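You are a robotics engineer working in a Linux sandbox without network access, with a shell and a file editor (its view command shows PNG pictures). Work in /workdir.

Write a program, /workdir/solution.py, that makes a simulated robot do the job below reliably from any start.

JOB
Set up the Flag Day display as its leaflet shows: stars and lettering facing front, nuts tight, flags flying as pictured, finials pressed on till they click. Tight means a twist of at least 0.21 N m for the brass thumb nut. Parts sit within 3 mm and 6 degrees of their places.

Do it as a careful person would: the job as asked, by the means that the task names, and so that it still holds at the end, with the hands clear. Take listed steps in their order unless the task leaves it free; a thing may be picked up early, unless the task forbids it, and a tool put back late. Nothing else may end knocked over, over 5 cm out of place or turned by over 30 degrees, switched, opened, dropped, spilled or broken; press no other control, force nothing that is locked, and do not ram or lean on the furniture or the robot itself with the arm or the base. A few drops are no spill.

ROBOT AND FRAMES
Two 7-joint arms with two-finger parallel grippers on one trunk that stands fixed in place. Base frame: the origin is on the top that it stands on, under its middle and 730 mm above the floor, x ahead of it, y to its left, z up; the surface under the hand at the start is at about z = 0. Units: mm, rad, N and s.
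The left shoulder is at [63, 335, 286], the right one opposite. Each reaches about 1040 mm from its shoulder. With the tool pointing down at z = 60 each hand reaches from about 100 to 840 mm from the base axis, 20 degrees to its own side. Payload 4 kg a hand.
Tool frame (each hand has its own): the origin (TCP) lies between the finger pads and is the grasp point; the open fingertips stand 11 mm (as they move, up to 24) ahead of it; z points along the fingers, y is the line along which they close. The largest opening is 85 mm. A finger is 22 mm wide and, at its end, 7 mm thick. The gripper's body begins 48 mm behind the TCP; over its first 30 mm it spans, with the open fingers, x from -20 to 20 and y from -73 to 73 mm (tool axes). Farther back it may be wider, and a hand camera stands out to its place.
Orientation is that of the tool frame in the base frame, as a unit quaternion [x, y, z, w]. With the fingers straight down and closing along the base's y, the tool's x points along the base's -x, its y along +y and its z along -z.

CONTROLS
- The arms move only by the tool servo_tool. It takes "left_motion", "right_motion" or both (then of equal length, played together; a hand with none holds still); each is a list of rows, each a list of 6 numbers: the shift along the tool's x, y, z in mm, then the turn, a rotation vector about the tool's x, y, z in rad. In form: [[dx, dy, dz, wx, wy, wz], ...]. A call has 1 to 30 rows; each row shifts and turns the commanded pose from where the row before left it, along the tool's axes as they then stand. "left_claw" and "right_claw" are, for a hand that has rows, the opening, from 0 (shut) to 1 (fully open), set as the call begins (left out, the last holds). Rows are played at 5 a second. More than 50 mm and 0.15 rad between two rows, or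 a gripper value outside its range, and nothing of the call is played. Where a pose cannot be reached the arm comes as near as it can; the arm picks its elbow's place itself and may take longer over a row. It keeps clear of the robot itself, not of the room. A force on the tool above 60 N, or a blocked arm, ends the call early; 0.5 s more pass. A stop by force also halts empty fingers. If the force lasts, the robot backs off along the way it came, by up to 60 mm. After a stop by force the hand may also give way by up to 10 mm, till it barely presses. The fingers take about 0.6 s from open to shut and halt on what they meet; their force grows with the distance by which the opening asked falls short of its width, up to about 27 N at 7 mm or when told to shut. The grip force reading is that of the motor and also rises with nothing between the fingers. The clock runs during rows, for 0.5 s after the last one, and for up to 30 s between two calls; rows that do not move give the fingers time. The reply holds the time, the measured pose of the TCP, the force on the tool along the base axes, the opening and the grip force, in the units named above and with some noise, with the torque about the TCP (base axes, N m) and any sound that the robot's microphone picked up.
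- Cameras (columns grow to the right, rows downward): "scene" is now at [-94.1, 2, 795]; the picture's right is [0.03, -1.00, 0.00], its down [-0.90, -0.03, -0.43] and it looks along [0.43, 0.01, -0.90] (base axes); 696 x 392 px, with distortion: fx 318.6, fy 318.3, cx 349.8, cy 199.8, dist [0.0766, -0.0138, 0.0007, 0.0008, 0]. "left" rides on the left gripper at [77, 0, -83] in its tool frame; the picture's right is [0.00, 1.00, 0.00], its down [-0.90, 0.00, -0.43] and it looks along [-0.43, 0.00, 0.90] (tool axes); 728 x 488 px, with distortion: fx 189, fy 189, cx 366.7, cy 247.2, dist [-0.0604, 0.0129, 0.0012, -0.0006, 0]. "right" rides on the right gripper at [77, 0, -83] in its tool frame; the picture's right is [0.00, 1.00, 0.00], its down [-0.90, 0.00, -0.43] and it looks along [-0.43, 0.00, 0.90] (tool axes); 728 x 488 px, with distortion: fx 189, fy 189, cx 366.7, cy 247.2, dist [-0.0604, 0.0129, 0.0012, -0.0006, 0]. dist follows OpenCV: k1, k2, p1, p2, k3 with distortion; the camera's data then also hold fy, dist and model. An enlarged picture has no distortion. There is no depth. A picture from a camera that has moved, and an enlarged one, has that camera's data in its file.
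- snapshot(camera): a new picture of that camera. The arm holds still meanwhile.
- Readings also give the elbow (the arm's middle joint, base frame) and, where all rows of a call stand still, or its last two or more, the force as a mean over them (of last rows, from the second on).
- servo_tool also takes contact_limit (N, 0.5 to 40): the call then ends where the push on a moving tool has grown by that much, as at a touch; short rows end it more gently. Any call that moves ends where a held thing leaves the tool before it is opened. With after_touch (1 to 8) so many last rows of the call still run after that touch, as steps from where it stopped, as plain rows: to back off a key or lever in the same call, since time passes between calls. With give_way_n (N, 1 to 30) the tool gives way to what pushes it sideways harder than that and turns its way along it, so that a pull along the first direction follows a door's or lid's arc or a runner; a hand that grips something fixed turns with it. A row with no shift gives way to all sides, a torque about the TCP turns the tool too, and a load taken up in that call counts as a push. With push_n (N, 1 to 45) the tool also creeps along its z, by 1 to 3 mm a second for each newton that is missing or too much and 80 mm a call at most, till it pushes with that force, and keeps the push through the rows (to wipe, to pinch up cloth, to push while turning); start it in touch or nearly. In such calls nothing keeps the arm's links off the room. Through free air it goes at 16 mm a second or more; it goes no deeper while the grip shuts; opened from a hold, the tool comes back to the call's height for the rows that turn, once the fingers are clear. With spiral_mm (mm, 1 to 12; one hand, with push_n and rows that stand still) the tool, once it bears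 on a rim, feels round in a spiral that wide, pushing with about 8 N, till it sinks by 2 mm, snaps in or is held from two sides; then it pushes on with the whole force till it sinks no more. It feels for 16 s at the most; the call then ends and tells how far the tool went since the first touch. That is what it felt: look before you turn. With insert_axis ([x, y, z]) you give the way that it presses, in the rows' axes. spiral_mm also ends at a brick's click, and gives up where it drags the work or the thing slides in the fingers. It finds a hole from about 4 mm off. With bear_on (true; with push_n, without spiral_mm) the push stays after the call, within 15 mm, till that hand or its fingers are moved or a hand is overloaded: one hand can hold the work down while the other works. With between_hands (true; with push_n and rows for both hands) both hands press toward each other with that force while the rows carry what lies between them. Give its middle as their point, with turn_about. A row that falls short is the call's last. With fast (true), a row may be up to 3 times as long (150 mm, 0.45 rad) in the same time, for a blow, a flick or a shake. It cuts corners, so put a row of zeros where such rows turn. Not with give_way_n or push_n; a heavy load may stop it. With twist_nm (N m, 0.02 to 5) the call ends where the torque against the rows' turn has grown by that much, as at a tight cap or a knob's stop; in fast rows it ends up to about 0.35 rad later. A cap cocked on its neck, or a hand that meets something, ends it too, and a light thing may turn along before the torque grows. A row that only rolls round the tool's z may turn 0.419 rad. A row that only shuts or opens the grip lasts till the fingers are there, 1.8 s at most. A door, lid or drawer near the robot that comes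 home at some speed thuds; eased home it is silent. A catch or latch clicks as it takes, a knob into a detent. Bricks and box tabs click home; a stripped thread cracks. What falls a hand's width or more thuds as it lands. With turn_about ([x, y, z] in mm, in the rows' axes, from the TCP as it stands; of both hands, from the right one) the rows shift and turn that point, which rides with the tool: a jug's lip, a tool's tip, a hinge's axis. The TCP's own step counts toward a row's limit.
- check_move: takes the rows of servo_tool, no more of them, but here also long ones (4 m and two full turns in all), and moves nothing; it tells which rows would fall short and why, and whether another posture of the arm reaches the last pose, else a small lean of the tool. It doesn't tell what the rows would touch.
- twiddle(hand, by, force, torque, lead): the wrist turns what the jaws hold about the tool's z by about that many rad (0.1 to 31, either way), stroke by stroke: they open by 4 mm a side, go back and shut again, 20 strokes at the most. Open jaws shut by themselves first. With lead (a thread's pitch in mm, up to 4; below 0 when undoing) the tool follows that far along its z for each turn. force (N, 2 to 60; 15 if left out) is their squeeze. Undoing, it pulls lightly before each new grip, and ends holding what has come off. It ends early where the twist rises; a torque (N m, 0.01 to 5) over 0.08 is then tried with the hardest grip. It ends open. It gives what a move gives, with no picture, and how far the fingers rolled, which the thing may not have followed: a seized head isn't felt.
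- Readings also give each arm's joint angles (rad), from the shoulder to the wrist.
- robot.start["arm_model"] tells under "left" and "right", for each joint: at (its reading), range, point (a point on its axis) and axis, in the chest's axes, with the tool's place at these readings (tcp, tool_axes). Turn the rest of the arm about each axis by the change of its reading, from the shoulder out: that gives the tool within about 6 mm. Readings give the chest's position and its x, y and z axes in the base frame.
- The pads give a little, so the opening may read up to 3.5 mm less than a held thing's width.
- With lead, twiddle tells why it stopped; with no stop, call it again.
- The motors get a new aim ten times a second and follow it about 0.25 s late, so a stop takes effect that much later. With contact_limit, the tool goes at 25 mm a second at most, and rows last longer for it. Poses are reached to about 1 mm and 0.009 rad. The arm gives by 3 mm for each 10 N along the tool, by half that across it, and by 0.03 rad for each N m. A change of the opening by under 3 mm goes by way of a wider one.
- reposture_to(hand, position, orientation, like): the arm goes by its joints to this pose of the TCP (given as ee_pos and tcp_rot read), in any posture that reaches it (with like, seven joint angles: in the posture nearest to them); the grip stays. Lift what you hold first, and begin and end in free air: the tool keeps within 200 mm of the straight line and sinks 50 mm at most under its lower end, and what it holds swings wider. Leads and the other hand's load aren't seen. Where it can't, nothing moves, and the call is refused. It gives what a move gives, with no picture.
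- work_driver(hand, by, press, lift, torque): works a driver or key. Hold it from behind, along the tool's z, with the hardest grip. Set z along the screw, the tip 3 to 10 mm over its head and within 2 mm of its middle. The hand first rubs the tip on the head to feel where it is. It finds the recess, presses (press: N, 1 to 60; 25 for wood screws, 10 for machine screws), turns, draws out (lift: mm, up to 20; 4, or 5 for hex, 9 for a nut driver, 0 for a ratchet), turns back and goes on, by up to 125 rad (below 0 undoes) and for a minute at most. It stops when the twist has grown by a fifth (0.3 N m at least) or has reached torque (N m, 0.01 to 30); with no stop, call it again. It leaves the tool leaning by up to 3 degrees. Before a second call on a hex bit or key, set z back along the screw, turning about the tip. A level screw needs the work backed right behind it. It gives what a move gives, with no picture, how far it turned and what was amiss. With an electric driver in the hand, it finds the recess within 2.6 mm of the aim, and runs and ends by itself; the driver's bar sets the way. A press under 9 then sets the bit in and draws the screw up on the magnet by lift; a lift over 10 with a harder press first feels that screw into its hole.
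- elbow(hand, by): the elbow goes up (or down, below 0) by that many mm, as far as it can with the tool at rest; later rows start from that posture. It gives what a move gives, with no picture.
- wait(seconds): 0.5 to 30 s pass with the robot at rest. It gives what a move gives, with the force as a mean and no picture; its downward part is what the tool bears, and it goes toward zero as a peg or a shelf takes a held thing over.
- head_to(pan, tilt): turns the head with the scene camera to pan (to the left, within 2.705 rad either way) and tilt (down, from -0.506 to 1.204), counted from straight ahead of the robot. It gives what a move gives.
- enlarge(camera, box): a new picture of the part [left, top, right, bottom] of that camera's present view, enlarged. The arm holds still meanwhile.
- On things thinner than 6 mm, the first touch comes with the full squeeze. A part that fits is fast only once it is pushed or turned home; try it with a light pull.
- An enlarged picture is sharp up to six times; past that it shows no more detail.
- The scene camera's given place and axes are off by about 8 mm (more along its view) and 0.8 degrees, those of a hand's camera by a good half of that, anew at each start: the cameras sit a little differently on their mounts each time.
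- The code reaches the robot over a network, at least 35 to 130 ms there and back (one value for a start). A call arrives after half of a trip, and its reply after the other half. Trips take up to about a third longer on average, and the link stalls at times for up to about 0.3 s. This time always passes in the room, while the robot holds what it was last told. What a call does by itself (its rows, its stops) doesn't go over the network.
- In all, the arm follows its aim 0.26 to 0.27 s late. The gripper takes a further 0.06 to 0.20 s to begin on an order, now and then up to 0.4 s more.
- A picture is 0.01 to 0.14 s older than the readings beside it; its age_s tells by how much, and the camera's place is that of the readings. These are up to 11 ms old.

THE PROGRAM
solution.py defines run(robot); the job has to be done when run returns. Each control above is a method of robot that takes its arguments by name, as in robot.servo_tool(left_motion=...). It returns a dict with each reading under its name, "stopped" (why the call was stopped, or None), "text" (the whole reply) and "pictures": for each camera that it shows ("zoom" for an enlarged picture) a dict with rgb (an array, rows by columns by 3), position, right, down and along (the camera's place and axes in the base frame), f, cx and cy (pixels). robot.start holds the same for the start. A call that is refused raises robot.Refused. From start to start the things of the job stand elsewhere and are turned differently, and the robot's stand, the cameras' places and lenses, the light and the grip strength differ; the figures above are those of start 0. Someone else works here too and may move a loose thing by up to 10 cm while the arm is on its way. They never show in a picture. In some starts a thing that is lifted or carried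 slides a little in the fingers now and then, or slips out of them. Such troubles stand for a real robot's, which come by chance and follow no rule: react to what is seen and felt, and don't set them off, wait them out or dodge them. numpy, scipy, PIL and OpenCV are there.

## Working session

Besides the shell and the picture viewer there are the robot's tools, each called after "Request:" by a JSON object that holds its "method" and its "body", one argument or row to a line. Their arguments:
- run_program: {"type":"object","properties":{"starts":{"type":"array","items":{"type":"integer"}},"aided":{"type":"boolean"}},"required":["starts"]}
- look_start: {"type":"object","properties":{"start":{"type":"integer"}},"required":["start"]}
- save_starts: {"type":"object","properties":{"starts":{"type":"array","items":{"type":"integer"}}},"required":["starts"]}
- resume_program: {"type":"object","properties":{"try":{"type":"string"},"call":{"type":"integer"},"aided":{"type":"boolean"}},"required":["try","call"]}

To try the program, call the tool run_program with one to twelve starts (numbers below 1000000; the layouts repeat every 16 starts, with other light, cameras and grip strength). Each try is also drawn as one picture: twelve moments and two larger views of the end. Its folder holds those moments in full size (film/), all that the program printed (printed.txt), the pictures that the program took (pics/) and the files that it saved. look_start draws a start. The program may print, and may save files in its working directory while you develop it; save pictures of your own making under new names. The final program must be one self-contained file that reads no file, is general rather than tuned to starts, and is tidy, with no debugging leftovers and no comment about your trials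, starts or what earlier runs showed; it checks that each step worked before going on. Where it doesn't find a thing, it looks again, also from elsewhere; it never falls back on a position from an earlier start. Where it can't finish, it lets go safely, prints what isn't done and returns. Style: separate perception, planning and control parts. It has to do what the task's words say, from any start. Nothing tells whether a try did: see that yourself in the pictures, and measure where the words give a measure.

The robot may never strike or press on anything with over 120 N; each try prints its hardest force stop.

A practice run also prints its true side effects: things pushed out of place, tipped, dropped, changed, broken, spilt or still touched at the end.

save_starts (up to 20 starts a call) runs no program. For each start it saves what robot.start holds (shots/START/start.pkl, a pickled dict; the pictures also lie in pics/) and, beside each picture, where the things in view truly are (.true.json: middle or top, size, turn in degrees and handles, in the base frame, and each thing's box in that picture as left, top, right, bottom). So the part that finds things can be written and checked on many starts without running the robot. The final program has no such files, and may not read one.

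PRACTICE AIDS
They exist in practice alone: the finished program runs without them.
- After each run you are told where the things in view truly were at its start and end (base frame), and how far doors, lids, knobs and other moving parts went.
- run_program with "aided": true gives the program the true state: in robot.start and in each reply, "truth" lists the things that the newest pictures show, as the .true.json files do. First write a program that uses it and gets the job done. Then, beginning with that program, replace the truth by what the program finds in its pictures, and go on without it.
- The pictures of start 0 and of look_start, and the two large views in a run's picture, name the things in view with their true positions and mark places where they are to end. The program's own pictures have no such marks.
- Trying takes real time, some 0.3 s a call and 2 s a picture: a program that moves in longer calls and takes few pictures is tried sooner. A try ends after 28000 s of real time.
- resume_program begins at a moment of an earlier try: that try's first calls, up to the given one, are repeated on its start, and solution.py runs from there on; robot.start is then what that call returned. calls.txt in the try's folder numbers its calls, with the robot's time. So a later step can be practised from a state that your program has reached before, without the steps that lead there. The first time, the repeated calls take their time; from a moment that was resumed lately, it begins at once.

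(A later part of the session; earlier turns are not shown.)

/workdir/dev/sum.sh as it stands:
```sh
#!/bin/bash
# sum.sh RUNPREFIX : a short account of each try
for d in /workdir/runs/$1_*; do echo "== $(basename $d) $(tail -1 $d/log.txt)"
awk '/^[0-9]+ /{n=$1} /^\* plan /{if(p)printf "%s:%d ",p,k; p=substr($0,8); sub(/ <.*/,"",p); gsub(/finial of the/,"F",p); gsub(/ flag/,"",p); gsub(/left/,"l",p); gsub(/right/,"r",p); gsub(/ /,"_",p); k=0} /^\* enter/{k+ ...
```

Request:
{"method": "run_program", "body": {
  "starts": [113,114,115,116,117,118,119,120,121,122,123,124]
}}

```text
start 113: the program ran to its end; ended at 1001 s after 462 calls; force stops 0; side effects: none; picture: runs/039_start113/film.png
truly, at the start (base frame, mm): cast iron foot middle [364.0, -44.0, 27.0], turned -87.0 degrees; red plinth middle [283.0, 315.0, 6.0], turned 9.0 degrees; starred arch middle [253.0, 184.0, 32.0], turned -15.0 degrees; red-staffed tin flag middle [274.0, -316.0, 84.0], turned -82.0 degrees; blue-staffed tin flag middle [385.0, -301.0, 91.0], turned -82.0 degrees; white-staffed tin flag middle [496.0, -286.0, 99.0], turned -82.0 degrees; blue-staffed tin flag middle [440.0, -293.0, 91.0], turned -82.0 degrees; red-staffed tin flag middle [329.0, -308.0, 84.0], turned -82.0 degrees; flag day plaque middle [515.0, -45.0, 26.0], turned -95.0 degrees; gilt finial middle [268.0, 32.0, 17.0], turned 163.0 degrees; gilt finial middle [265.0, -27.0, 17.0], turned 166.0 degrees; gilt finial middle [179.0, -69.0, 17.0], turned -30.0 degrees; gilt finial middle [251.0, -107.0, 17.0], turned 21.0 degrees; gilt finial middle [201.0, -107.0, 17.0], turned 152.0 degrees; brass thumb nut middle [414.0, 132.0, 7.0], turned -163.0 degrees; brass thumb nut middle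 [469.0, -142.0, 7.0], turned 163.0 degrees
truly, at the end (base frame, mm): cast iron foot middle [364.0, -45.0, 27.0], turned -87.0 degrees; red plinth middle [376.0, -44.0, 24.0], turned 93.0 degrees; starred arch middle [376.0, -43.0, 62.0], turned -87.0 degrees; red-staffed tin flag middle [356.0, 59.0, 80.0], turned 93.0 degrees; blue-staffed tin flag middle [381.0, -123.0, 122.0], turned -86.0 degrees; white-staffed tin flag middle [393.0, -82.0, 153.0], turned -87.0 degrees; blue-staffed tin flag middle [372.0, 36.0, 122.0], turned 95.0 degrees; red-staffed tin flag middle [368.0, -147.0, 80.0], turned -87.0 degrees; flag day plaque middle [324.0, -46.0, 27.0], turned -87.0 degrees; gilt finial middle [371.0, -179.0, 164.0], turned 69.0 degrees; gilt finial middle [375.0, 38.0, 219.0], turned -146.0 degrees; gilt finial middle [355.0, 91.0, 164.0], turned 38.0 degrees; gilt finial middle [392.0, -48.0, 250.0], turned 39.0 degrees; gilt finial middle [380.0, -125.0, 219.0], turned 48.0 degrees; brass thumb nut middle [381.0, -142.0, 51.0], turned 131.0 degrees; brass thumb nut middle [371.0, 54.0, 51.0], turned 162.0 degrees

start 114: the program ran to its end; ended at 961 s after 445 calls; force stops 0; side effects: none; picture: runs/039_start114/film.png
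truly, at the start (base frame, mm): cast iron foot middle [348.0, -67.0, 27.0], turned -87.0 degrees; red plinth middle [360.0, 150.0, 6.0], turned 0.0 degrees; starred arch middle [273.0, 284.0, 32.0], turned -32.0 degrees; red-staffed tin flag middle [215.0, -335.0, 84.0], turned -89.0 degrees; blue-staffed tin flag middle [327.0, -333.0, 91.0], turned -89.0 degrees; white-staffed tin flag middle [439.0, -332.0, 99.0], turned -89.0 degrees; blue-staffed tin flag middle [383.0, -333.0, 91.0], turned -89.0 degrees; red-staffed tin flag middle [271.0, -334.0, 84.0], turned -89.0 degrees; flag day plaque middle [471.0, -27.0, 26.0], turned -98.0 degrees; gilt finial middle [189.0, 16.0, 17.0], turned 155.0 degrees; gilt finial middle [195.0, -51.0, 17.0], turned -175.0 degrees; gilt finial middle [251.0, 39.0, 17.0], turned -58.0 degrees; gilt finial middle [251.0, -36.0, 17.0], turned 178.0 degrees; gilt finial middle [220.0, -162.0, 17.0], turned 153.0 degrees; brass thumb nut middle [485.0, 84.0, 7.0], turned -160.0 degrees; brass thumb nut middle [478.0, -146.0, 7.0], turned 154.0 degrees
truly, at the end (base frame, mm): cast iron foot middle [347.0, -67.0, 27.0], turned -87.0 degrees; red plinth middle [359.0, -66.0, 24.0], turned 93.0 degrees; starred arch middle [359.0, -68.0, 62.0], turned -87.0 degrees; red-staffed tin flag middle [340.0, 35.0, 80.0], turned 93.0 degrees; blue-staffed tin flag middle [364.0, -147.0, 122.0], turned -87.0 degrees; white-staffed tin flag middle [376.0, -106.0, 153.0], turned -86.0 degrees; blue-staffed tin flag middle [355.0, 12.0, 122.0], turned 95.0 degrees; red-staffed tin flag middle [349.0, -171.0, 80.0], turned -88.0 degrees; flag day plaque middle [307.0, -69.0, 27.0], turned -88.0 degrees; gilt finial middle [366.0, -149.0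, 219.0], turned 46.0 degrees; gilt finial middle [351.0, -204.0, 164.0], turned 151.0 degrees; gilt finial middle [340.0, 67.0, 164.0], turned 14.0 degrees; gilt finial middle [356.0, 14.0, 219.0], turned -134.0 degrees; gilt finial middle [374.0, -72.0, 250.0], turned 171.0 degrees; brass thumb nut middle [364.0, -165.0, 51.0], turned 66.0 degrees; brass thumb nut middle [355.0, 31.0, 51.0], turned 126.0 degrees

start 115: the program ran to its end; ended at 880 s after 414 calls; force stops 0; side effects: none; picture: runs/039_start115/film.png
truly, at the start (base frame, mm): cast iron foot middle [225.0, 39.0, 27.0], turned -93.0 degrees; red plinth middle [255.0, 252.0, 6.0], turned 1.0 degrees; starred arch middle [288.0, 327.0, 32.0], turned -1.0 degrees; red-staffed tin flag middle [141.0, -184.0, 84.0], turned -106.0 degrees; blue-staffed tin flag middle [249.0, -215.0, 91.0], turned -106.0 degrees; white-staffed tin flag middle [357.0, -245.0, 99.0], turned -106.0 degrees; blue-staffed tin flag middle [303.0, -230.0, 91.0], turned -106.0 degrees; red-staffed tin flag middle [195.0, -199.0, 84.0], turned -106.0 degrees; flag day plaque middle [330.0, 82.0, 26.0], turned -90.0 degrees; gilt finial middle [107.0, 164.0, 17.0], turned 87.0 degrees; gilt finial middle [91.0, 47.0, 17.0], turned 167.0 degrees; gilt finial middle [104.0, 120.0, 17.0], turned 145.0 degrees; gilt finial middle [129.0, 50.0, 17.0], turned 173.0 degrees; gilt finial middle [132.0, 7.0, 17.0], turned -167.0 degrees; brass thumb nut middle [377.0, 181.0, 7.0], turned 148.0 degrees; brass thumb nut middle [389.0, 82.0, 7.0], turned -172.0 degrees
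truly, at the end (base frame, mm): cast iron foot middle [225.0, 39.0, 27.0], turned -93.0 degrees; red plinth middle [237.0, 38.0, 24.0], turned 87.0 degrees; starred arch middle [238.0, 38.0, 62.0], turned -93.0 degrees; red-staffed tin flag middle [141.0, -185.0, 84.0], turned -106.0 degrees; blue-staffed tin flag middle [218.0, 437.0, 6.0], turned -169.0 degrees; white-staffed tin flag middle [254.0, -2.0, 153.0], turned -89.0 degrees; blue-staffed tin flag middle [230.0, -41.0, 122.0], turned -95.0 degrees; red-staffed tin flag middle [195.0, -200.0, 84.0], turned -106.0 degrees; flag day plaque middle [185.0, 41.0, 27.0], turned -93.0 degrees; gilt finial middle [107.0, 164.0, 17.0], turned 87.0 degrees; gilt finial middle [91.0, 47.0, 17.0], turned 167.0 degrees; gilt finial middle [104.0, 120.0, 17.0], turned 145.0 degrees; gilt finial middle [129.0, 50.0, 17.0], turned 173.0 degrees; gilt finial middle [132.0, 7.0, 17.0], turned -167.0 degrees; brass thumb nut middle [231.0, -60.0, 51.0], turned 117.0 degrees; brass thumb nut middle [242.0, 136.0, 51.0], turned 152.0 degrees
Stopped, because no part for the left blue flag is to be found. Not done: left blue flag, right red flag, left red flag, finial of the left red flag, finial of the right red flag, finial of the left blue flag, finial of the right blue flag, finial of the white flag.

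start 116: the program ran to its end; ended at 1096 s after 500 calls; force stops 0; side effects: none; picture: runs/039_start116/film.png
truly, at the start (base frame, mm): cast iron foot middle [346.0, -57.0, 27.0], turned 81.0 degrees; red plinth middle [414.0, 185.0, 6.0], turned -3.0 degrees; starred arch middle [367.0, 286.0, 32.0], turned 8.0 degrees; red-staffed tin flag middle [257.0, -318.0, 84.0], turned -87.0 degrees; blue-staffed tin flag middle [368.0, -312.0, 91.0], turned -87.0 degrees; white-staffed tin flag middle [480.0, -305.0, 99.0], turned -87.0 degrees; blue-staffed tin flag middle [424.0, -308.0, 91.0], turned -87.0 degrees; red-staffed tin flag middle [313.0, -314.0, 84.0], turned -87.0 degrees; flag day plaque middle [477.0, -24.0, 26.0], turned -96.0 degrees; gilt finial middle [332.0, 124.0, 17.0], turned 178.0 degrees; gilt finial middle [199.0, -106.0, 17.0], turned 165.0 degrees; gilt finial middle [214.0, 40.0, 17.0], turned -157.0 degrees; gilt finial middle [238.0, -102.0, 17.0], turned -171.0 degrees; gilt finial middle [209.0, -166.0, 17.0], turned -148.0 degrees; brass thumb nut middle [471.0, 71.0, 7.0], turned -165.0 degrees; brass thumb nut middle [491.0, -123.0, 7.0], turned 154.0 degrees
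truly, at the end (base frame, mm): cast iron foot middle [345.0, -57.0, 27.0], turned 81.0 degrees; red plinth middle [333.0, -56.0, 24.0], turned 81.0 degrees; starred arch middle [333.0, -56.0, 62.0], turned 81.0 degrees; red-staffed tin flag middle [331.0, -159.0, 80.0], turned -99.0 degrees; blue-staffed tin flag middle [346.0, 23.0, 122.0], turned 80.0 degrees; white-staffed tin flag middle [324.0, -15.0, 153.0], turned 83.0 degrees; blue-staffed tin flag middle [321.0, -134.0, 122.0], turned -98.0 degrees; red-staffed tin flag middle [364.0, 44.0, 80.0], turned 81.0 degrees; flag day plaque middle [385.0, -63.0, 27.0], turned 81.0 degrees; gilt finial middle [324.0, -192.0, 164.0], turned 99.0 degrees; gilt finial middle [345.0, 25.0, 219.0], turned -147.0 degrees; gilt finial middle [319.0, -136.0, 219.0], turned 90.0 degrees; gilt finial middle [319.0, -48.0, 250.0], turned -118.0 degrees; gilt finial middle [368.0, 76.0, 164.0], turned -58.0 degrees; brass thumb nut middle [318.0, -152.0, 51.0], turned 113.0 degrees; brass thumb nut middle [349.0, 42.0, 51.0], turned 114.0 degrees

start 117: the program ran to its end; ended at 282 s after 122 calls; force stops 0; side effects: none; picture: runs/039_start117/film.png
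truly, at the start (base frame, mm): cast iron foot middle [354.0, -58.0, 27.0], turned -99.0 degrees; red plinth middle [314.0, 149.0, 6.0], turned -2.0 degrees; starred arch middle [371.0, 261.0, 32.0], turned -19.0 degrees; red-staffed tin flag middle [261.0, -322.0, 84.0], turned -92.0 degrees; blue-staffed tin flag middle [373.0, -326.0, 91.0], turned -92.0 degrees; white-staffed tin flag middle [485.0, -329.0, 99.0], turned -92.0 degrees; blue-staffed tin flag middle [429.0, -327.0, 91.0], turned -92.0 degrees; red-staffed tin flag middle [317.0, -324.0, 84.0], turned -92.0 degrees; flag day plaque middle [482.0, -24.0, 26.0], turned -71.0 degrees; gilt finial middle [160.0, -27.0, 17.0], turned -171.0 degrees; gilt finial middle [195.0, 27.0, 17.0], turned 168.0 degrees; gilt finial middle [207.0, -30.0, 17.0], turned -178.0 degrees; gilt finial middle [192.0, -90.0, 17.0], turned -164.0 degrees; gilt finial middle [326.0, -221.0, 17.0], turned 180.0 degrees; brass thumb nut middle [475.0, 108.0, 7.0], turned -176.0 degrees; brass thumb nut middle [468.0, -156.0, 7.0], turned 35.0 degrees
truly, at the end (base frame, mm): cast iron foot middle [354.0, -58.0, 27.0], turned -99.0 degrees; red plinth middle [366.0, -60.0, 24.0], turned 81.0 degrees; starred arch middle [391.0, 191.0, 39.0], turned -38.0 degrees; red-staffed tin flag middle [261.0, -322.0, 84.0], turned -92.0 degrees; blue-staffed tin flag middle [373.0, -326.0, 91.0], turned -92.0 degrees; white-staffed tin flag middle [485.0, -329.0, 99.0], turned -92.0 degrees; blue-staffed tin flag middle [429.0, -327.0, 91.0], turned -92.0 degrees; red-staffed tin flag middle [317.0, -324.0, 84.0], turned -92.0 degrees; flag day plaque middle [482.0, -24.0, 26.0], turned -71.0 degrees; gilt finial middle [160.0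, -27.0, 17.0], turned -171.0 degrees; gilt finial middle [195.0, 27.0, 17.0], turned 168.0 degrees; gilt finial middle [207.0, -30.0, 17.0], turned -178.0 degrees; gilt finial middle [192.0, -90.0, 17.0], turned -164.0 degrees; gilt finial middle [326.0, -221.0, 17.0], turned 180.0 degrees; brass thumb nut middle [477.0, 101.0, 7.0], turned -163.0 degrees; brass thumb nut middle [468.0, -156.0, 7.0], turned 35.0 degrees
Stopped, because the part for the arch is not where it was. Not done: arch, left nut, right nut, plaque, white flag, right blue flag, left blue flag, right red flag, left red flag, finial of the left red flag, finial of the right red flag, finial of the left blue flag, finial of the right blue flag, finial of the white flag.

start 118: the program ran to its end; ended at 1083 s after 491 calls; force stops 0; side effects: none; picture: runs/039_start118/film.png
truly, at the start (base frame, mm): cast iron foot middle [244.0, 21.0, 27.0], turned -87.0 degrees; red plinth middle [278.0, 251.0, 6.0], turned 9.0 degrees; starred arch middle [323.0, 366.0, 32.0], turned -176.0 degrees; red-staffed tin flag middle [146.0, -273.0, 84.0], turned -77.0 degrees; blue-staffed tin flag middle [255.0, -247.0, 91.0], turned -77.0 degrees; white-staffed tin flag middle [365.0, -222.0, 99.0], turned -77.0 degrees; blue-staffed tin flag middle [310.0, -234.0, 91.0], turned -77.0 degrees; red-staffed tin flag middle [201.0, -260.0, 84.0], turned -77.0 degrees; flag day plaque middle [410.0, 62.0, 26.0], turned -95.0 degrees; gilt finial middle [115.0, 218.0, 17.0], turned -176.0 degrees; gilt finial middle [71.0, 38.0, 17.0], turned 95.0 degrees; gilt finial middle [145.0, 53.0, 17.0], turned -178.0 degrees; gilt finial middle [143.0, 7.0, 17.0], turned 89.0 degrees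; gilt finial middle [150.0, -74.0, 17.0], turned -179.0 degrees; brass thumb nut middle [377.0, 156.0, 7.0], turned 169.0 degrees; brass thumb nut middle [351.0, 40.0, 7.0], turned -176.0 degrees
truly, at the end (base frame, mm): cast iron foot middle [244.0, 20.0, 27.0], turned -87.0 degrees; red plinth middle [256.0, 22.0, 24.0], turned 93.0 degrees; starred arch middle [256.0, 22.0, 62.0], turned -87.0 degrees; red-staffed tin flag middle [234.0, 124.0, 80.0], turned 94.0 degrees; blue-staffed tin flag middle [252.0, 101.0, 122.0], turned 95.0 degrees; white-staffed tin flag middle [275.0, -17.0, 153.0], turned -86.0 degrees; blue-staffed tin flag middle [263.0, -58.0, 122.0], turned -85.0 degrees; red-staffed tin flag middle [249.0, -82.0, 80.0], turned -85.0 degrees; flag day plaque middle [204.0, 19.0, 27.0], turned -87.0 degrees; gilt finial middle [252.0, -114.0, 164.0], turned -27.0 degrees; gilt finial middle [265.0, -60.0, 219.0], turned 143.0 degrees; gilt finial middle [276.0, 18.0, 250.0], turned 149.0 degrees; gilt finial middle [232.0, 156.0, 164.0], turned 160.0 degrees; gilt finial middle [256.0, 103.0, 219.0], turned -97.0 degrees; brass thumb nut middle [251.0, 119.0, 51.0], turned 122.0 degrees; brass thumb nut middle [261.0, -77.0, 51.0], turned 120.0 degrees

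start 119: the program ran to its end; ended at 916 s after 410 calls; force stops 0; side effects: none; picture: runs/039_start119/film.png
truly, at the start (base frame, mm): cast iron foot middle [343.0, -369.0, 27.0], turned -100.0 degrees; red plinth middle [327.0, -101.0, 6.0], turned -3.0 degrees; starred arch middle [186.0, 33.0, 32.0], turned 12.0 degrees; red-staffed tin flag middle [214.0, -668.0, 84.0], turned -82.0 degrees; blue-staffed tin flag middle [325.0, -652.0, 91.0], turned -82.0 degrees; white-staffed tin flag middle [436.0, -636.0, 99.0], turned -82.0 degrees; blue-staffed tin flag middle [381.0, -644.0, 91.0], turned -82.0 degrees; red-staffed tin flag middle [270.0, -660.0, 84.0], turned -82.0 degrees; flag day plaque middle [473.0, -314.0, 26.0], turned -94.0 degrees; gilt finial middle [287.0, -208.0, 17.0], turned -154.0 degrees; gilt finial middle [350.0, -166.0, 17.0], turned -172.0 degrees; gilt finial middle [238.0, -348.0, 17.0], turned -162.0 degrees; gilt finial middle [197.0, -385.0, 17.0], turned -9.0 degrees; gilt finial middle [243.0, -482.0, 17.0], turned 168.0 degrees; brass thumb nut middle [480.0, -196.0, 7.0], turned -58.0 degrees; brass thumb nut middle [458.0, -469.0, 7.0], turned -178.0 degrees
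truly, at the end (base frame, mm): cast iron foot middle [343.0, -369.0, 27.0], turned -100.0 degrees; red plinth middle [355.0, -371.0, 24.0], turned 80.0 degrees; starred arch middle [355.0, -372.0, 62.0], turned -100.0 degrees; red-staffed tin flag middle [325.0, -471.0, 80.0], turned -98.0 degrees; blue-staffed tin flag middle [343.0, -450.0, 122.0], turned -98.0 degrees; white-staffed tin flag middle [366.0, -413.0, 153.0], turned -97.0 degrees; blue-staffed tin flag middle [371.0, -294.0, 122.0], turned 78.0 degrees; red-staffed tin flag middle [358.0, -268.0, 80.0], turned 81.0 degrees; flag day plaque middle [303.0, -362.0, 27.0], turned -100.0 degrees; gilt finial middle [370.0, -380.0, 250.0], turned 124.0 degrees; gilt finial middle [341.0, -452.0, 219.0], turned 151.0 degrees; gilt finial middle [364.0, -236.0, 164.0], turned -98.0 degrees; gilt finial middle [371.0, -292.0, 219.0], turned -159.0 degrees; gilt finial middle [320.0, -503.0, 164.0], turned 124.0 degrees; brass thumb nut middle [339.0, -468.0, 51.0], turned 176.0 degrees; brass thumb nut middle [371.0, -274.0, 51.0], turned -174.0 degrees
Stopped, because no place to look from. Not done: the last check.

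start 120: the program ran to its end; ended at 1039 s after 489 calls; force stops 0; side effects: none; picture: runs/039_start120/film.png
truly, at the start (base frame, mm): cast iron foot middle [338.0, -44.0, 27.0], turned -92.0 degrees; red plinth middle [247.0, 170.0, 6.0], turned 178.0 degrees; starred arch middle [563.0, 229.0, 32.0], turned -151.0 degrees; red-staffed tin flag middle [197.0, -326.0, 84.0], turned -74.0 degrees; blue-staffed tin flag middle [304.0, -296.0, 91.0], turned -74.0 degrees; white-staffed tin flag middle [412.0, -265.0, 99.0], turned -74.0 degrees; blue-staffed tin flag middle [358.0, -280.0, 91.0], turned -74.0 degrees; red-staffed tin flag middle [251.0, -311.0, 84.0], turned -74.0 degrees; flag day plaque middle [463.0, -27.0, 26.0], turned -66.0 degrees; gilt finial middle [181.0, -6.0, 17.0], turned 161.0 degrees; gilt finial middle [203.0, 37.0, 17.0], turned -173.0 degrees; gilt finial middle [246.0, 35.0, 17.0], turned 164.0 degrees; gilt finial middle [204.0, -76.0, 17.0], turned 12.0 degrees; gilt finial middle [250.0, -157.0, 17.0], turned 155.0 degrees; brass thumb nut middle [449.0, 109.0, 7.0], turned -173.0 degrees; brass thumb nut middle [489.0, -136.0, 7.0], turned 165.0 degrees
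truly, at the end (base frame, mm): cast iron foot middle [338.0, -44.0, 27.0], turned -92.0 degrees; red plinth middle [349.0, -43.0, 24.0], turned -92.0 degrees; starred arch middle [349.0, -45.0, 62.0], turned -92.0 degrees; red-staffed tin flag middle [337.0, 59.0, 80.0], turned 90.0 degrees; blue-staffed tin flag middle [349.0, -124.0, 122.0], turned -91.0 degrees; white-staffed tin flag middle [363.0, -85.0, 153.0], turned -92.0 degrees; blue-staffed tin flag middle [352.0, 35.0, 122.0], turned 89.0 degrees; red-staffed tin flag middle [332.0, -147.0, 80.0], turned -92.0 degrees; flag day plaque middle [298.0, -42.0, 27.0], turned -92.0 degrees; gilt finial middle [366.0, -51.0, 250.0], turned 127.0 degrees; gilt finial middle [351.0, -126.0, 219.0], turned 105.0 degrees; gilt finial middle [354.0, 37.0, 219.0], turned 155.0 degrees; gilt finial middle [333.0, -180.0, 164.0], turned -39.0 degrees; gilt finial middle [340.0, 91.0, 164.0], turned -103.0 degrees; brass thumb nut middle [347.0, -142.0, 51.0], turned 61.0 degrees; brass thumb nut middle [353.0, 54.0, 51.0], turned 126.0 degrees

start 121: the program ran to its end; ended at 1054 s after 484 calls; force stops 0; side effects: none; picture: runs/039_start121/film.png
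truly, at the start (base frame, mm): cast iron foot middle [365.0, -32.0, 27.0], turned -91.0 degrees; red plinth middle [257.0, 160.0, 6.0], turned -9.0 degrees; starred arch middle [257.0, 299.0, 32.0], turned -19.0 degrees; red-staffed tin flag middle [207.0, -334.0, 84.0], turned -94.0 degrees; blue-staffed tin flag middle [319.0, -343.0, 91.0], turned -94.0 degrees; white-staffed tin flag middle [430.0, -351.0, 99.0], turned -94.0 degrees; blue-staffed tin flag middle [375.0, -346.0, 91.0], turned -94.0 degrees; red-staffed tin flag middle [263.0, -338.0, 84.0], turned -94.0 degrees; flag day plaque middle [473.0, -25.0, 26.0], turned -85.0 degrees; gilt finial middle [255.0, 75.0, 17.0], turned 143.0 degrees; gilt finial middle [277.0, 21.0, 17.0], turned -149.0 degrees; gilt finial middle [196.0, -2.0, 17.0], turned 173.0 degrees; gilt finial middle [232.0, 3.0, 17.0], turned -144.0 degrees; gilt finial middle [276.0, -165.0, 17.0], turned -118.0 degrees; brass thumb nut middle [427.0, 152.0, 7.0], turned 165.0 degrees; brass thumb nut middle [361.0, -219.0, 7.0], turned 169.0 degrees
truly, at the end (base frame, mm): cast iron foot middle [365.0, -32.0, 27.0], turned -91.0 degrees; red plinth middle [377.0, -32.0, 24.0], turned 89.0 degrees; starred arch middle [378.0, -32.0, 62.0], turned -91.0 degrees; red-staffed tin flag middle [364.0, 72.0, 80.0], turned 90.0 degrees; blue-staffed tin flag middle [378.0, -111.0, 122.0], turned -91.0 degrees; white-staffed tin flag middle [395.0, -71.0, 153.0], turned -90.0 degrees; blue-staffed tin flag middle [380.0, 48.0, 122.0], turned 91.0 degrees; red-staffed tin flag middle [361.0, -134.0, 80.0], turned -90.0 degrees; flag day plaque middle [325.0, -31.0, 27.0], turned -91.0 degrees; gilt finial middle [383.0, 50.0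, 219.0], turned -143.0 degrees; gilt finial middle [396.0, -37.0, 250.0], turned -135.0 degrees; gilt finial middle [381.0, -113.0, 219.0], turned 45.0 degrees; gilt finial middle [363.0, 104.0, 164.0], turned -124.0 degrees; gilt finial middle [360.0, -167.0, 164.0], turned -158.0 degrees; brass thumb nut middle [375.0, -130.0, 51.0], turned 100.0 degrees; brass thumb nut middle [379.0, 66.0, 51.0], turned 161.0 degrees

start 122: the program ran to its end; ended at 1096 s after 497 calls; force stops 0; side effects: none; picture: runs/039_start122/film.png
truly, at the start (base frame, mm): cast iron foot middle [357.0, -26.0, 27.0], turned -89.0 degrees; red plinth middle [355.0, 161.0, 6.0], turned 1.0 degrees; starred arch middle [292.0, 276.0, 32.0], turned -157.0 degrees; red-staffed tin flag middle [223.0, -342.0, 84.0], turned -88.0 degrees; blue-staffed tin flag middle [335.0, -337.0, 91.0], turned -88.0 degrees; white-staffed tin flag middle [447.0, -333.0, 99.0], turned -88.0 degrees; blue-staffed tin flag middle [391.0, -335.0, 91.0], turned -88.0 degrees; red-staffed tin flag middle [279.0, -340.0, 84.0], turned -88.0 degrees; flag day plaque middle [458.0, -35.0, 26.0], turned -79.0 degrees; gilt finial middle [151.0, -41.0, 17.0], turned -47.0 degrees; gilt finial middle [221.0, 42.0, 17.0], turned 157.0 degrees; gilt finial middle [215.0, -5.0, 17.0], turned 125.0 degrees; gilt finial middle [226.0, -48.0, 17.0], turned -159.0 degrees; gilt finial middle [245.0, -173.0, 17.0], turned 116.0 degrees; brass thumb nut middle [463.0, 63.0, 7.0], turned 180.0 degrees; brass thumb nut middle [450.0, -182.0, 7.0], turned -168.0 degrees
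truly, at the end (base frame, mm): cast iron foot middle [357.0, -26.0, 27.0], turned -89.0 degrees; red plinth middle [369.0, -27.0, 24.0], turned 91.0 degrees; starred arch middle [369.0, -26.0, 62.0], turned -89.0 degrees; red-staffed tin flag middle [354.0, 77.0, 80.0], turned 90.0 degrees; blue-staffed tin flag middle [369.0, -105.0, 122.0], turned -89.0 degrees; white-staffed tin flag middle [386.0, -65.0, 153.0], turned -88.0 degrees; blue-staffed tin flag middle [367.0, 53.0, 122.0], turned 93.0 degrees; red-staffed tin flag middle [355.0, -129.0, 80.0], turned -91.0 degrees; flag day plaque middle [317.0, -26.0, 27.0], turned -89.0 degrees; gilt finial middle [368.0, 56.0, 219.0], turned 16.0 degrees; gilt finial middle [367.0, -107.0, 219.0], turned 21.0 degrees; gilt finial middle [385.0, -31.0, 250.0], turned 142.0 degrees; gilt finial middle [356.0, -162.0, 164.0], turned 151.0 degrees; gilt finial middle [355.0, 109.0, 164.0], turned -161.0 degrees; brass thumb nut middle [367.0, 72.0, 51.0], turned 156.0 degrees; brass thumb nut middle [370.0, -124.0, 51.0], turned 12.0 degrees

start 123: the program ran to its end; ended at 1198 s after 549 calls; force stops 0; side effects: none; picture: runs/039_start123/film.png
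truly, at the start (base frame, mm): cast iron foot middle [317.0, -55.0, 27.0], turned 91.0 degrees; red plinth middle [303.0, 174.0, 6.0], turned -27.0 degrees; starred arch middle [605.0, 203.0, 32.0], turned -154.0 degrees; red-staffed tin flag middle [227.0, -404.0, 84.0], turned -66.0 degrees; blue-staffed tin flag middle [330.0, -359.0, 91.0], turned -66.0 degrees; white-staffed tin flag middle [432.0, -313.0, 99.0], turned -66.0 degrees; blue-staffed tin flag middle [381.0, -336.0, 91.0], turned -66.0 degrees; red-staffed tin flag middle [279.0, -381.0, 84.0], turned -66.0 degrees; flag day plaque middle [469.0, -25.0, 26.0], turned -90.0 degrees; gilt finial middle [188.0, -62.0, 17.0], turned -94.0 degrees; gilt finial middle [202.0, 59.0, 17.0], turned 175.0 degrees; gilt finial middle [224.0, 4.0, 17.0], turned -173.0 degrees; gilt finial middle [230.0, -79.0, 17.0], turned -166.0 degrees; gilt finial middle [248.0, -206.0, 17.0], turned -84.0 degrees; brass thumb nut middle [416.0, 33.0, 7.0], turned 178.0 degrees; brass thumb nut middle [474.0, -137.0, 7.0], turned -162.0 degrees
truly, at the end (base frame, mm): cast iron foot middle [317.0, -55.0, 27.0], turned 91.0 degrees; red plinth middle [305.0, -55.0, 24.0], turned -89.0 degrees; starred arch middle [306.0, -55.0, 62.0], turned 91.0 degrees; red-staffed tin flag middle [325.0, -158.0, 80.0], turned -88.0 degrees; blue-staffed tin flag middle [303.0, 24.0, 122.0], turned 92.0 degrees; white-staffed tin flag middle [291.0, -16.0, 153.0], turned 91.0 degrees; blue-staffed tin flag middle [306.0, -135.0, 122.0], turned -89.0 degrees; red-staffed tin flag middle [319.0, 48.0, 80.0], turned 92.0 degrees; flag day plaque middle [357.0, -54.0, 27.0], turned 91.0 degrees; gilt finial middle [328.0, -191.0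, 164.0], turned 169.0 degrees; gilt finial middle [293.0, -50.0, 250.0], turned -156.0 degrees; gilt finial middle [302.0, 26.0, 219.0], turned -49.0 degrees; gilt finial middle [303.0, -137.0, 219.0], turned 122.0 degrees; gilt finial middle [319.0, 81.0, 164.0], turned 28.0 degrees; brass thumb nut middle [303.0, 43.0, 51.0], turned -166.0 degrees; brass thumb nut middle [307.0, -153.0, 51.0], turned 166.0 degrees
Stopped, because the flags do not stay straight. Not done: the last check.

start 124: the program ran to its end; ended at 562 s after 252 calls; force stops 0; side effects: none; picture: runs/039_start124/film.png
truly, at the start (base frame, mm): cast iron foot middle [366.0, -33.0, 27.0], turned -86.0 degrees; red plinth middle [327.0, 166.0, 6.0], turned -171.0 degrees; starred arch middle [292.0, 258.0, 32.0], turned 0.0 degrees; red-staffed tin flag middle [182.0, -255.0, 84.0], turned -90.0 degrees; blue-staffed tin flag middle [294.0, -256.0, 91.0], turned -90.0 degrees; white-staffed tin flag middle [406.0, -257.0, 99.0], turned -90.0 degrees; blue-staffed tin flag middle [350.0, -257.0, 91.0], turned -90.0 degrees; red-staffed tin flag middle [238.0, -256.0, 84.0], turned -90.0 degrees; flag day plaque middle [471.0, -44.0, 26.0], turned -82.0 degrees; gilt finial middle [145.0, -48.0, 17.0], turned -53.0 degrees; gilt finial middle [250.0, 87.0, 17.0], turned -148.0 degrees; gilt finial middle [244.0, 40.0, 17.0], turned -30.0 degrees; gilt finial middle [196.0, -2.0, 17.0], turned -165.0 degrees; gilt finial middle [219.0, -137.0, 17.0], turned 153.0 degrees; brass thumb nut middle [482.0, 71.0, 7.0], turned -171.0 degrees; brass thumb nut middle [486.0, -146.0, 7.0], turned -175.0 degrees
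truly, at the end (base frame, mm): cast iron foot middle [366.0, -32.0, 27.0], turned -86.0 degrees; red plinth middle [377.0, -32.0, 24.0], turned -86.0 degrees; starred arch middle [377.0, -31.0, 62.0], turned -86.0 degrees; red-staffed tin flag middle [182.0, -255.0, 84.0], turned -90.0 degrees; blue-staffed tin flag middle [294.0, -256.0, 91.0], turned -90.0 degrees; white-staffed tin flag middle [406.0, -257.0, 99.0], turned -90.0 degrees; blue-staffed tin flag middle [350.0, -257.0, 91.0], turned -90.0 degrees; red-staffed tin flag middle [238.0, -256.0, 84.0], turned -90.0 degrees; flag day plaque middle [471.0, -44.0, 26.0], turned -82.0 degrees; gilt finial middle [145.0, -48.0, 17.0], turned -53.0 degrees; gilt finial middle [250.0, 87.0, 17.0], turned -148.0 degrees; gilt finial middle [244.0, 40.0, 17.0], turned -30.0 degrees; gilt finial middle [196.0, -2.0, 17.0], turned -165.0 degrees; gilt finial middle [219.0, -137.0, 17.0], turned 153.0 degrees; brass thumb nut middle [385.0, -130.0, 51.0], turned -57.0 degrees; brass thumb nut middle [371.0, 66.0, 51.0], turned 178.0 degrees
Stopped, because no part for the right nut is to be found. Not done: right nut, plaque, white flag, right blue flag, left blue flag, right red flag, left red flag, finial of the left red flag, finial of the right red flag, finial of the left blue flag, finial of the right blue flag, finial of the white flag.
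```

```bash
cd /workdir && dev/sum.sh 039 | cut -c1-330
```

```text
== 039_start113 END real 1355 s
plinth_r_0.36:1 arch_r_0.08:1 l_nut_r_0.08:1 
 !136[r_nut_r_0.11] * sb: no clear route for the right arm 
 !136[r_nut_r_0.11] * SETBACK the right nut cannot be seated r_nut_r_0.11:0 r_nut_r_0.22:1 plaque_r_1.07:1 white_r_0.08:1 l_blue_r_0.13:1 r_blue_l_0.65:1 r_red_l_0.75:1 l_red_l_0.38:1 F_l_red_l_0.10:1 F_l_blue_l_0.00:1 F_r_blue_l_0.22:1 F_white_l_0.02:1 t0.00 t-2.50 t-7.50 t1.00 t0.50 t0.00 t0.00 t-0.50 t1.50 t0.50 F_r_red_r_0.4
== 039_start114 END real 1395 s
plinth_r_0.37:1 arch_r_0.07:1 l_nut_r_0.08:1 r_nut_r_0.14:1 plaque_r_1.04:1 white_r_0.08:1 l_blue_r_0.13:1 r_blue_l_0.66:1 r_red_l_1.38:1 
 !300[l_red_l_0.46] REFUSED l_red_l_0.46:1 F_l_red_l_0.18:1 F_l_blue_l_0.01:1 F_r_blue_l_0.31:1 F_white_l_0.02:1 t0.50 t-0.50 t-6.00 t4.00 t1.00 t0.50 t-0.50 t-0.50 t0.01 t1.00 F_r_red_r_0.63:1
== 039_start115 END real 1320 s
plinth_r_0.64:1 arch_r_0.10:1 l_nut_r_0.08:1 r_nut_r_0.11:1 plaque_r_1.13:1 white_r_0.04:1 r_blue_r_0.49:1 
 !301[l_blue_r_0.23] * sb: the left blue flag does not go in 
 !397[l_blue_r_0.23] 397 servo {claw: 0.15} 2r0 r t834 p[239.8 102.1 208.9] F[0.3 0.0 0.2] w13.6 g0  heard=thud 
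 !405[l_blue_r_0.23] * SETBACK the left blue flag is not seen in its place 
 !413[l_blue_r_0.23] * STOPPED no part for the left blue flag is to be found l_blue_r_0.23:70
== 039_start116 END real 1503 s
plinth_r_0.35:1 arch_r_0.05:1 l_nut_r_0.17:1 r_nut_r_0.07:1 plaque_r_1.06:1 white_r_0.12:1 l_blue_r_0.10:1 
 !265[r_blue_l_0.59] REFUSED r_blue_l_0.59:1 
 !298[r_red_l_0.34] * MISPLACED <-1.14 -0.01 3.87 | -0.78 1.97 -1.50> 
 !298[r_red_l_0.34] * SETBACK the right red flag sits askew r_red_l_0.34:1 l_red_r_0.67:1 
 !338[standing_r_red_l_0.62] * SETBACK the part for the right red flag had to be moved first standing_r_red_l_0.62:1 r_red_l_0.47:1 F_r_red_l_0.12:1 F_l_blue_l_0.13:1 F_r_blue_l_0.04:1 F_white_l_0.06:1 t3.00 t-0.50 t-4.01 t-1.50 t1.00 t-0.49 t-1.00 t-0.01 t-1.50 t1.00 F_l_red_r_0.39:1
== 039_start117 END real 304 s
plinth_r_0.36:1 
 !65[arch_r_0.07] * sb: the right arm did not get across: stopped (right hand): the held thing left the tool; 
 !65[arch_r_0.07] * SETBACK the right arm did not get across: stopped (right hand): the held thing left the tool; the commanded  arch_r_0.07:0 
 !80[arch_r_0.10] * SETBACK the part for the arch is not where it was arch_r_0.10:0 arch_r_0.09:0 arch_r_0.09:0 arch_r_0.09:0 
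 !118[arch_r_0.09] * STOPPED the part for the arch is not where it was 
 !119[arch_r_0.09] REFUSED arch_r_0.09:0
== 039_start118 END real 1546 s
plinth_r_0.34:1 arch_l_0.53:1 r_nut_l_0.07:1 l_nut_r_0.32:1 plaque_r_1.17:1 white_r_0.06:1 r_blue_r_0.24:1 l_blue_r_0.25:1 l_red_r_1.85:1 r_red_l_1.02:1 F_l_red_l_0.94:1 F_l_blue_l_0.06:1 F_r_red_r_0.69:2 F_r_blue_r_0.70:1 t3.50 t7.00 t-6.00 t5.00 t14.49 t0.50 t1.51 t-0.01 t0.50 t0.50 F_white_r_0.04:1
== 039_start119 END real 1334 s
plinth_r_0.43:1 arch_r_0.17:1 l_nut_r_0.12:1 r_nut_r_0.15:1 plaque_r_1.06:1 white_r_0.12:1 r_blue_r_0.29:1 l_blue_r_0.13:1 r_red_r_0.35:1 l_red_r_0.25:1 F_r_red_r_0.39:1 F_r_blue_r_0.12:1 F_white_r_0.12:1 F_l_red_l_0.28:1 
 !392[F_l_blue_l_0.15] REFUSED t-0.50 
 !407[F_l_blue_l_0.15] * SETBACK no place to look from 
 !407[F_l_blue_l_0.15] * STOPPED no place to look from F_l_blue_l_0.15:1
== 039_start120 END real 1439 s
plinth_r_0.36:1 arch_r_0.15:1 l_nut_r_0.09:2 r_nut_r_0.10:4 plaque_r_1.04:1 white_r_0.07:1 l_blue_r_0.15:1 r_blue_l_0.60:1 
 !302[r_red_l_1.30] * SETBACK the left arm was stopped: stopped in row 5 (left hand): the held thing left the tool; the commanded  r_red_l_1.30:0 r_red_l_1.43:1 l_red_r_0.90:1 F_l_red_r_0.45:2 F_r_red_r_0.27:1 F_l_blue_r_0.04:1 F_r_blue_r_0.03:1 t1.50 t1.48 t-6.00 t8.49 t2.50 t1.50 t1.98 t-1.00 t2.00 t-0.50 F_white_r_0.08:1
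== 039_start121 END real 1456 s
plinth_r_0.37:1 arch_r_0.09:1 
 !91[l_nut_r_0.10] * SETBACK the fingers missed the part for the left nut l_nut_r_0.10:0 l_nut_r_0.35:1 r_nut_r_0.09:1 plaque_r_1.06:1 white_r_0.07:1 
 !255[l_blue_r_0.15] REFUSED l_blue_r_0.15:1 r_blue_l_0.61:1 r_red_l_1.09:1 l_red_l_0.36:1 F_l_red_l_0.13:1 F_l_blue_l_0.07:1 F_r_blue_l_0.14:1 F_white_l_0.05:1 t0.50 t-2.00 t-5.50 t8.00 t1.50 t0.50 t0.99 t0.50 t1.00 t1.50 F_r_red_l_0.49:1
== 039_start122 END real 1493 s
plinth_r_0.36:1 arch_r_0.05:1 l_nut_r_0.09:1 r_nut_r_0.07:1 plaque_r_1.04:1 white_r_0.07:1 l_blue_r_0.15:1 r_blue_l_0.63:1 
 !309[l_red_l_0.74] * MISPLACED <-0.53 0.06 3.13 | 0.89 1.75 -0.00> 
 !309[l_red_l_0.74] * SETBACK the left red flag sits askew l_red_l_0.74:1 r_red_r_1.37:1 
 !349[standing_l_red_l_1.21] * SETBACK the part for the left red flag had to be moved first standing_l_red_l_1.21:1 l_red_l_0.74:1 F_l_blue_l_0.03:1 F_r_blue_l_0.13:1 F_white_l_0.07:1 F_l_red_l_0.37:1 t-0.49 t-1.52 t-2.00 t-0.00 t1.00 t-1.49 t-2.02 t0.50 t0.50 t0.50 F_r_red_r_0.52:1
== 039_start123 END real 1578 s
plinth_r_0.35:1 arch_r_0.15:1 l_nut_r_0.17:1 r_nut_r_0.10:1 plaque_r_1.05:1 white_r_0.13:1 r_blue_r_0.33:1 l_blue_r_0.12:1 l_red_r_0.37:1 
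 !320[r_red_l_1.07] REFUSED r_red_l_1.07:1 F_r_red_l_0.10:1 F_r_blue_l_0.09:1 F_white_l_0.09:1 F_l_blue_l_0.17:1 t-0.50 t-5.51 t-3.00 t14.50 t-6.01 t-0.50 t0.00 t0.00 t14.51 t-0.50 t-0.50 t6.00 t0.00 t-1.01 t-0.51 t-0.50 t6.00 t0.00 t-6.00 t-0.51 
 !547[F_l_red_r_0.35] * STOPPED the flags do not stay straight F_l_red_r_0.35:1
== 039_start124 END real 826 s
plinth_r_0.58:1 arch_r_0.09:1 l_nut_r_0.09:1 
 !141[r_nut_r_0.16] * sb: the right arm did not get across: stopped (right hand): the held thing left the tool; 
 !141[r_nut_r_0.16] * SETBACK the right arm did not get across: stopped (right hand): the held thing left the tool; the commanded  r_nut_r_0.16:0 
 !146[r_nut_r_0.31] * SETBACK the part for the right nut is not where it was r_nut_r_0.31:0 
 !155[r_nut_r_0.31] * SETBACK the fingers met something on their way to the part for the right nut r_nut_r_0.31:0 
 !205[r_nut_r_0.45] * sb: the right nut is not on its stud 
 !205[r_nut_r_0.45] * SETBACK the right nut is not on its stud 
 !250[r_nut_r_0.45] * STOPPED no part for the right nut is to be found r_nut_r_0.45:17
```

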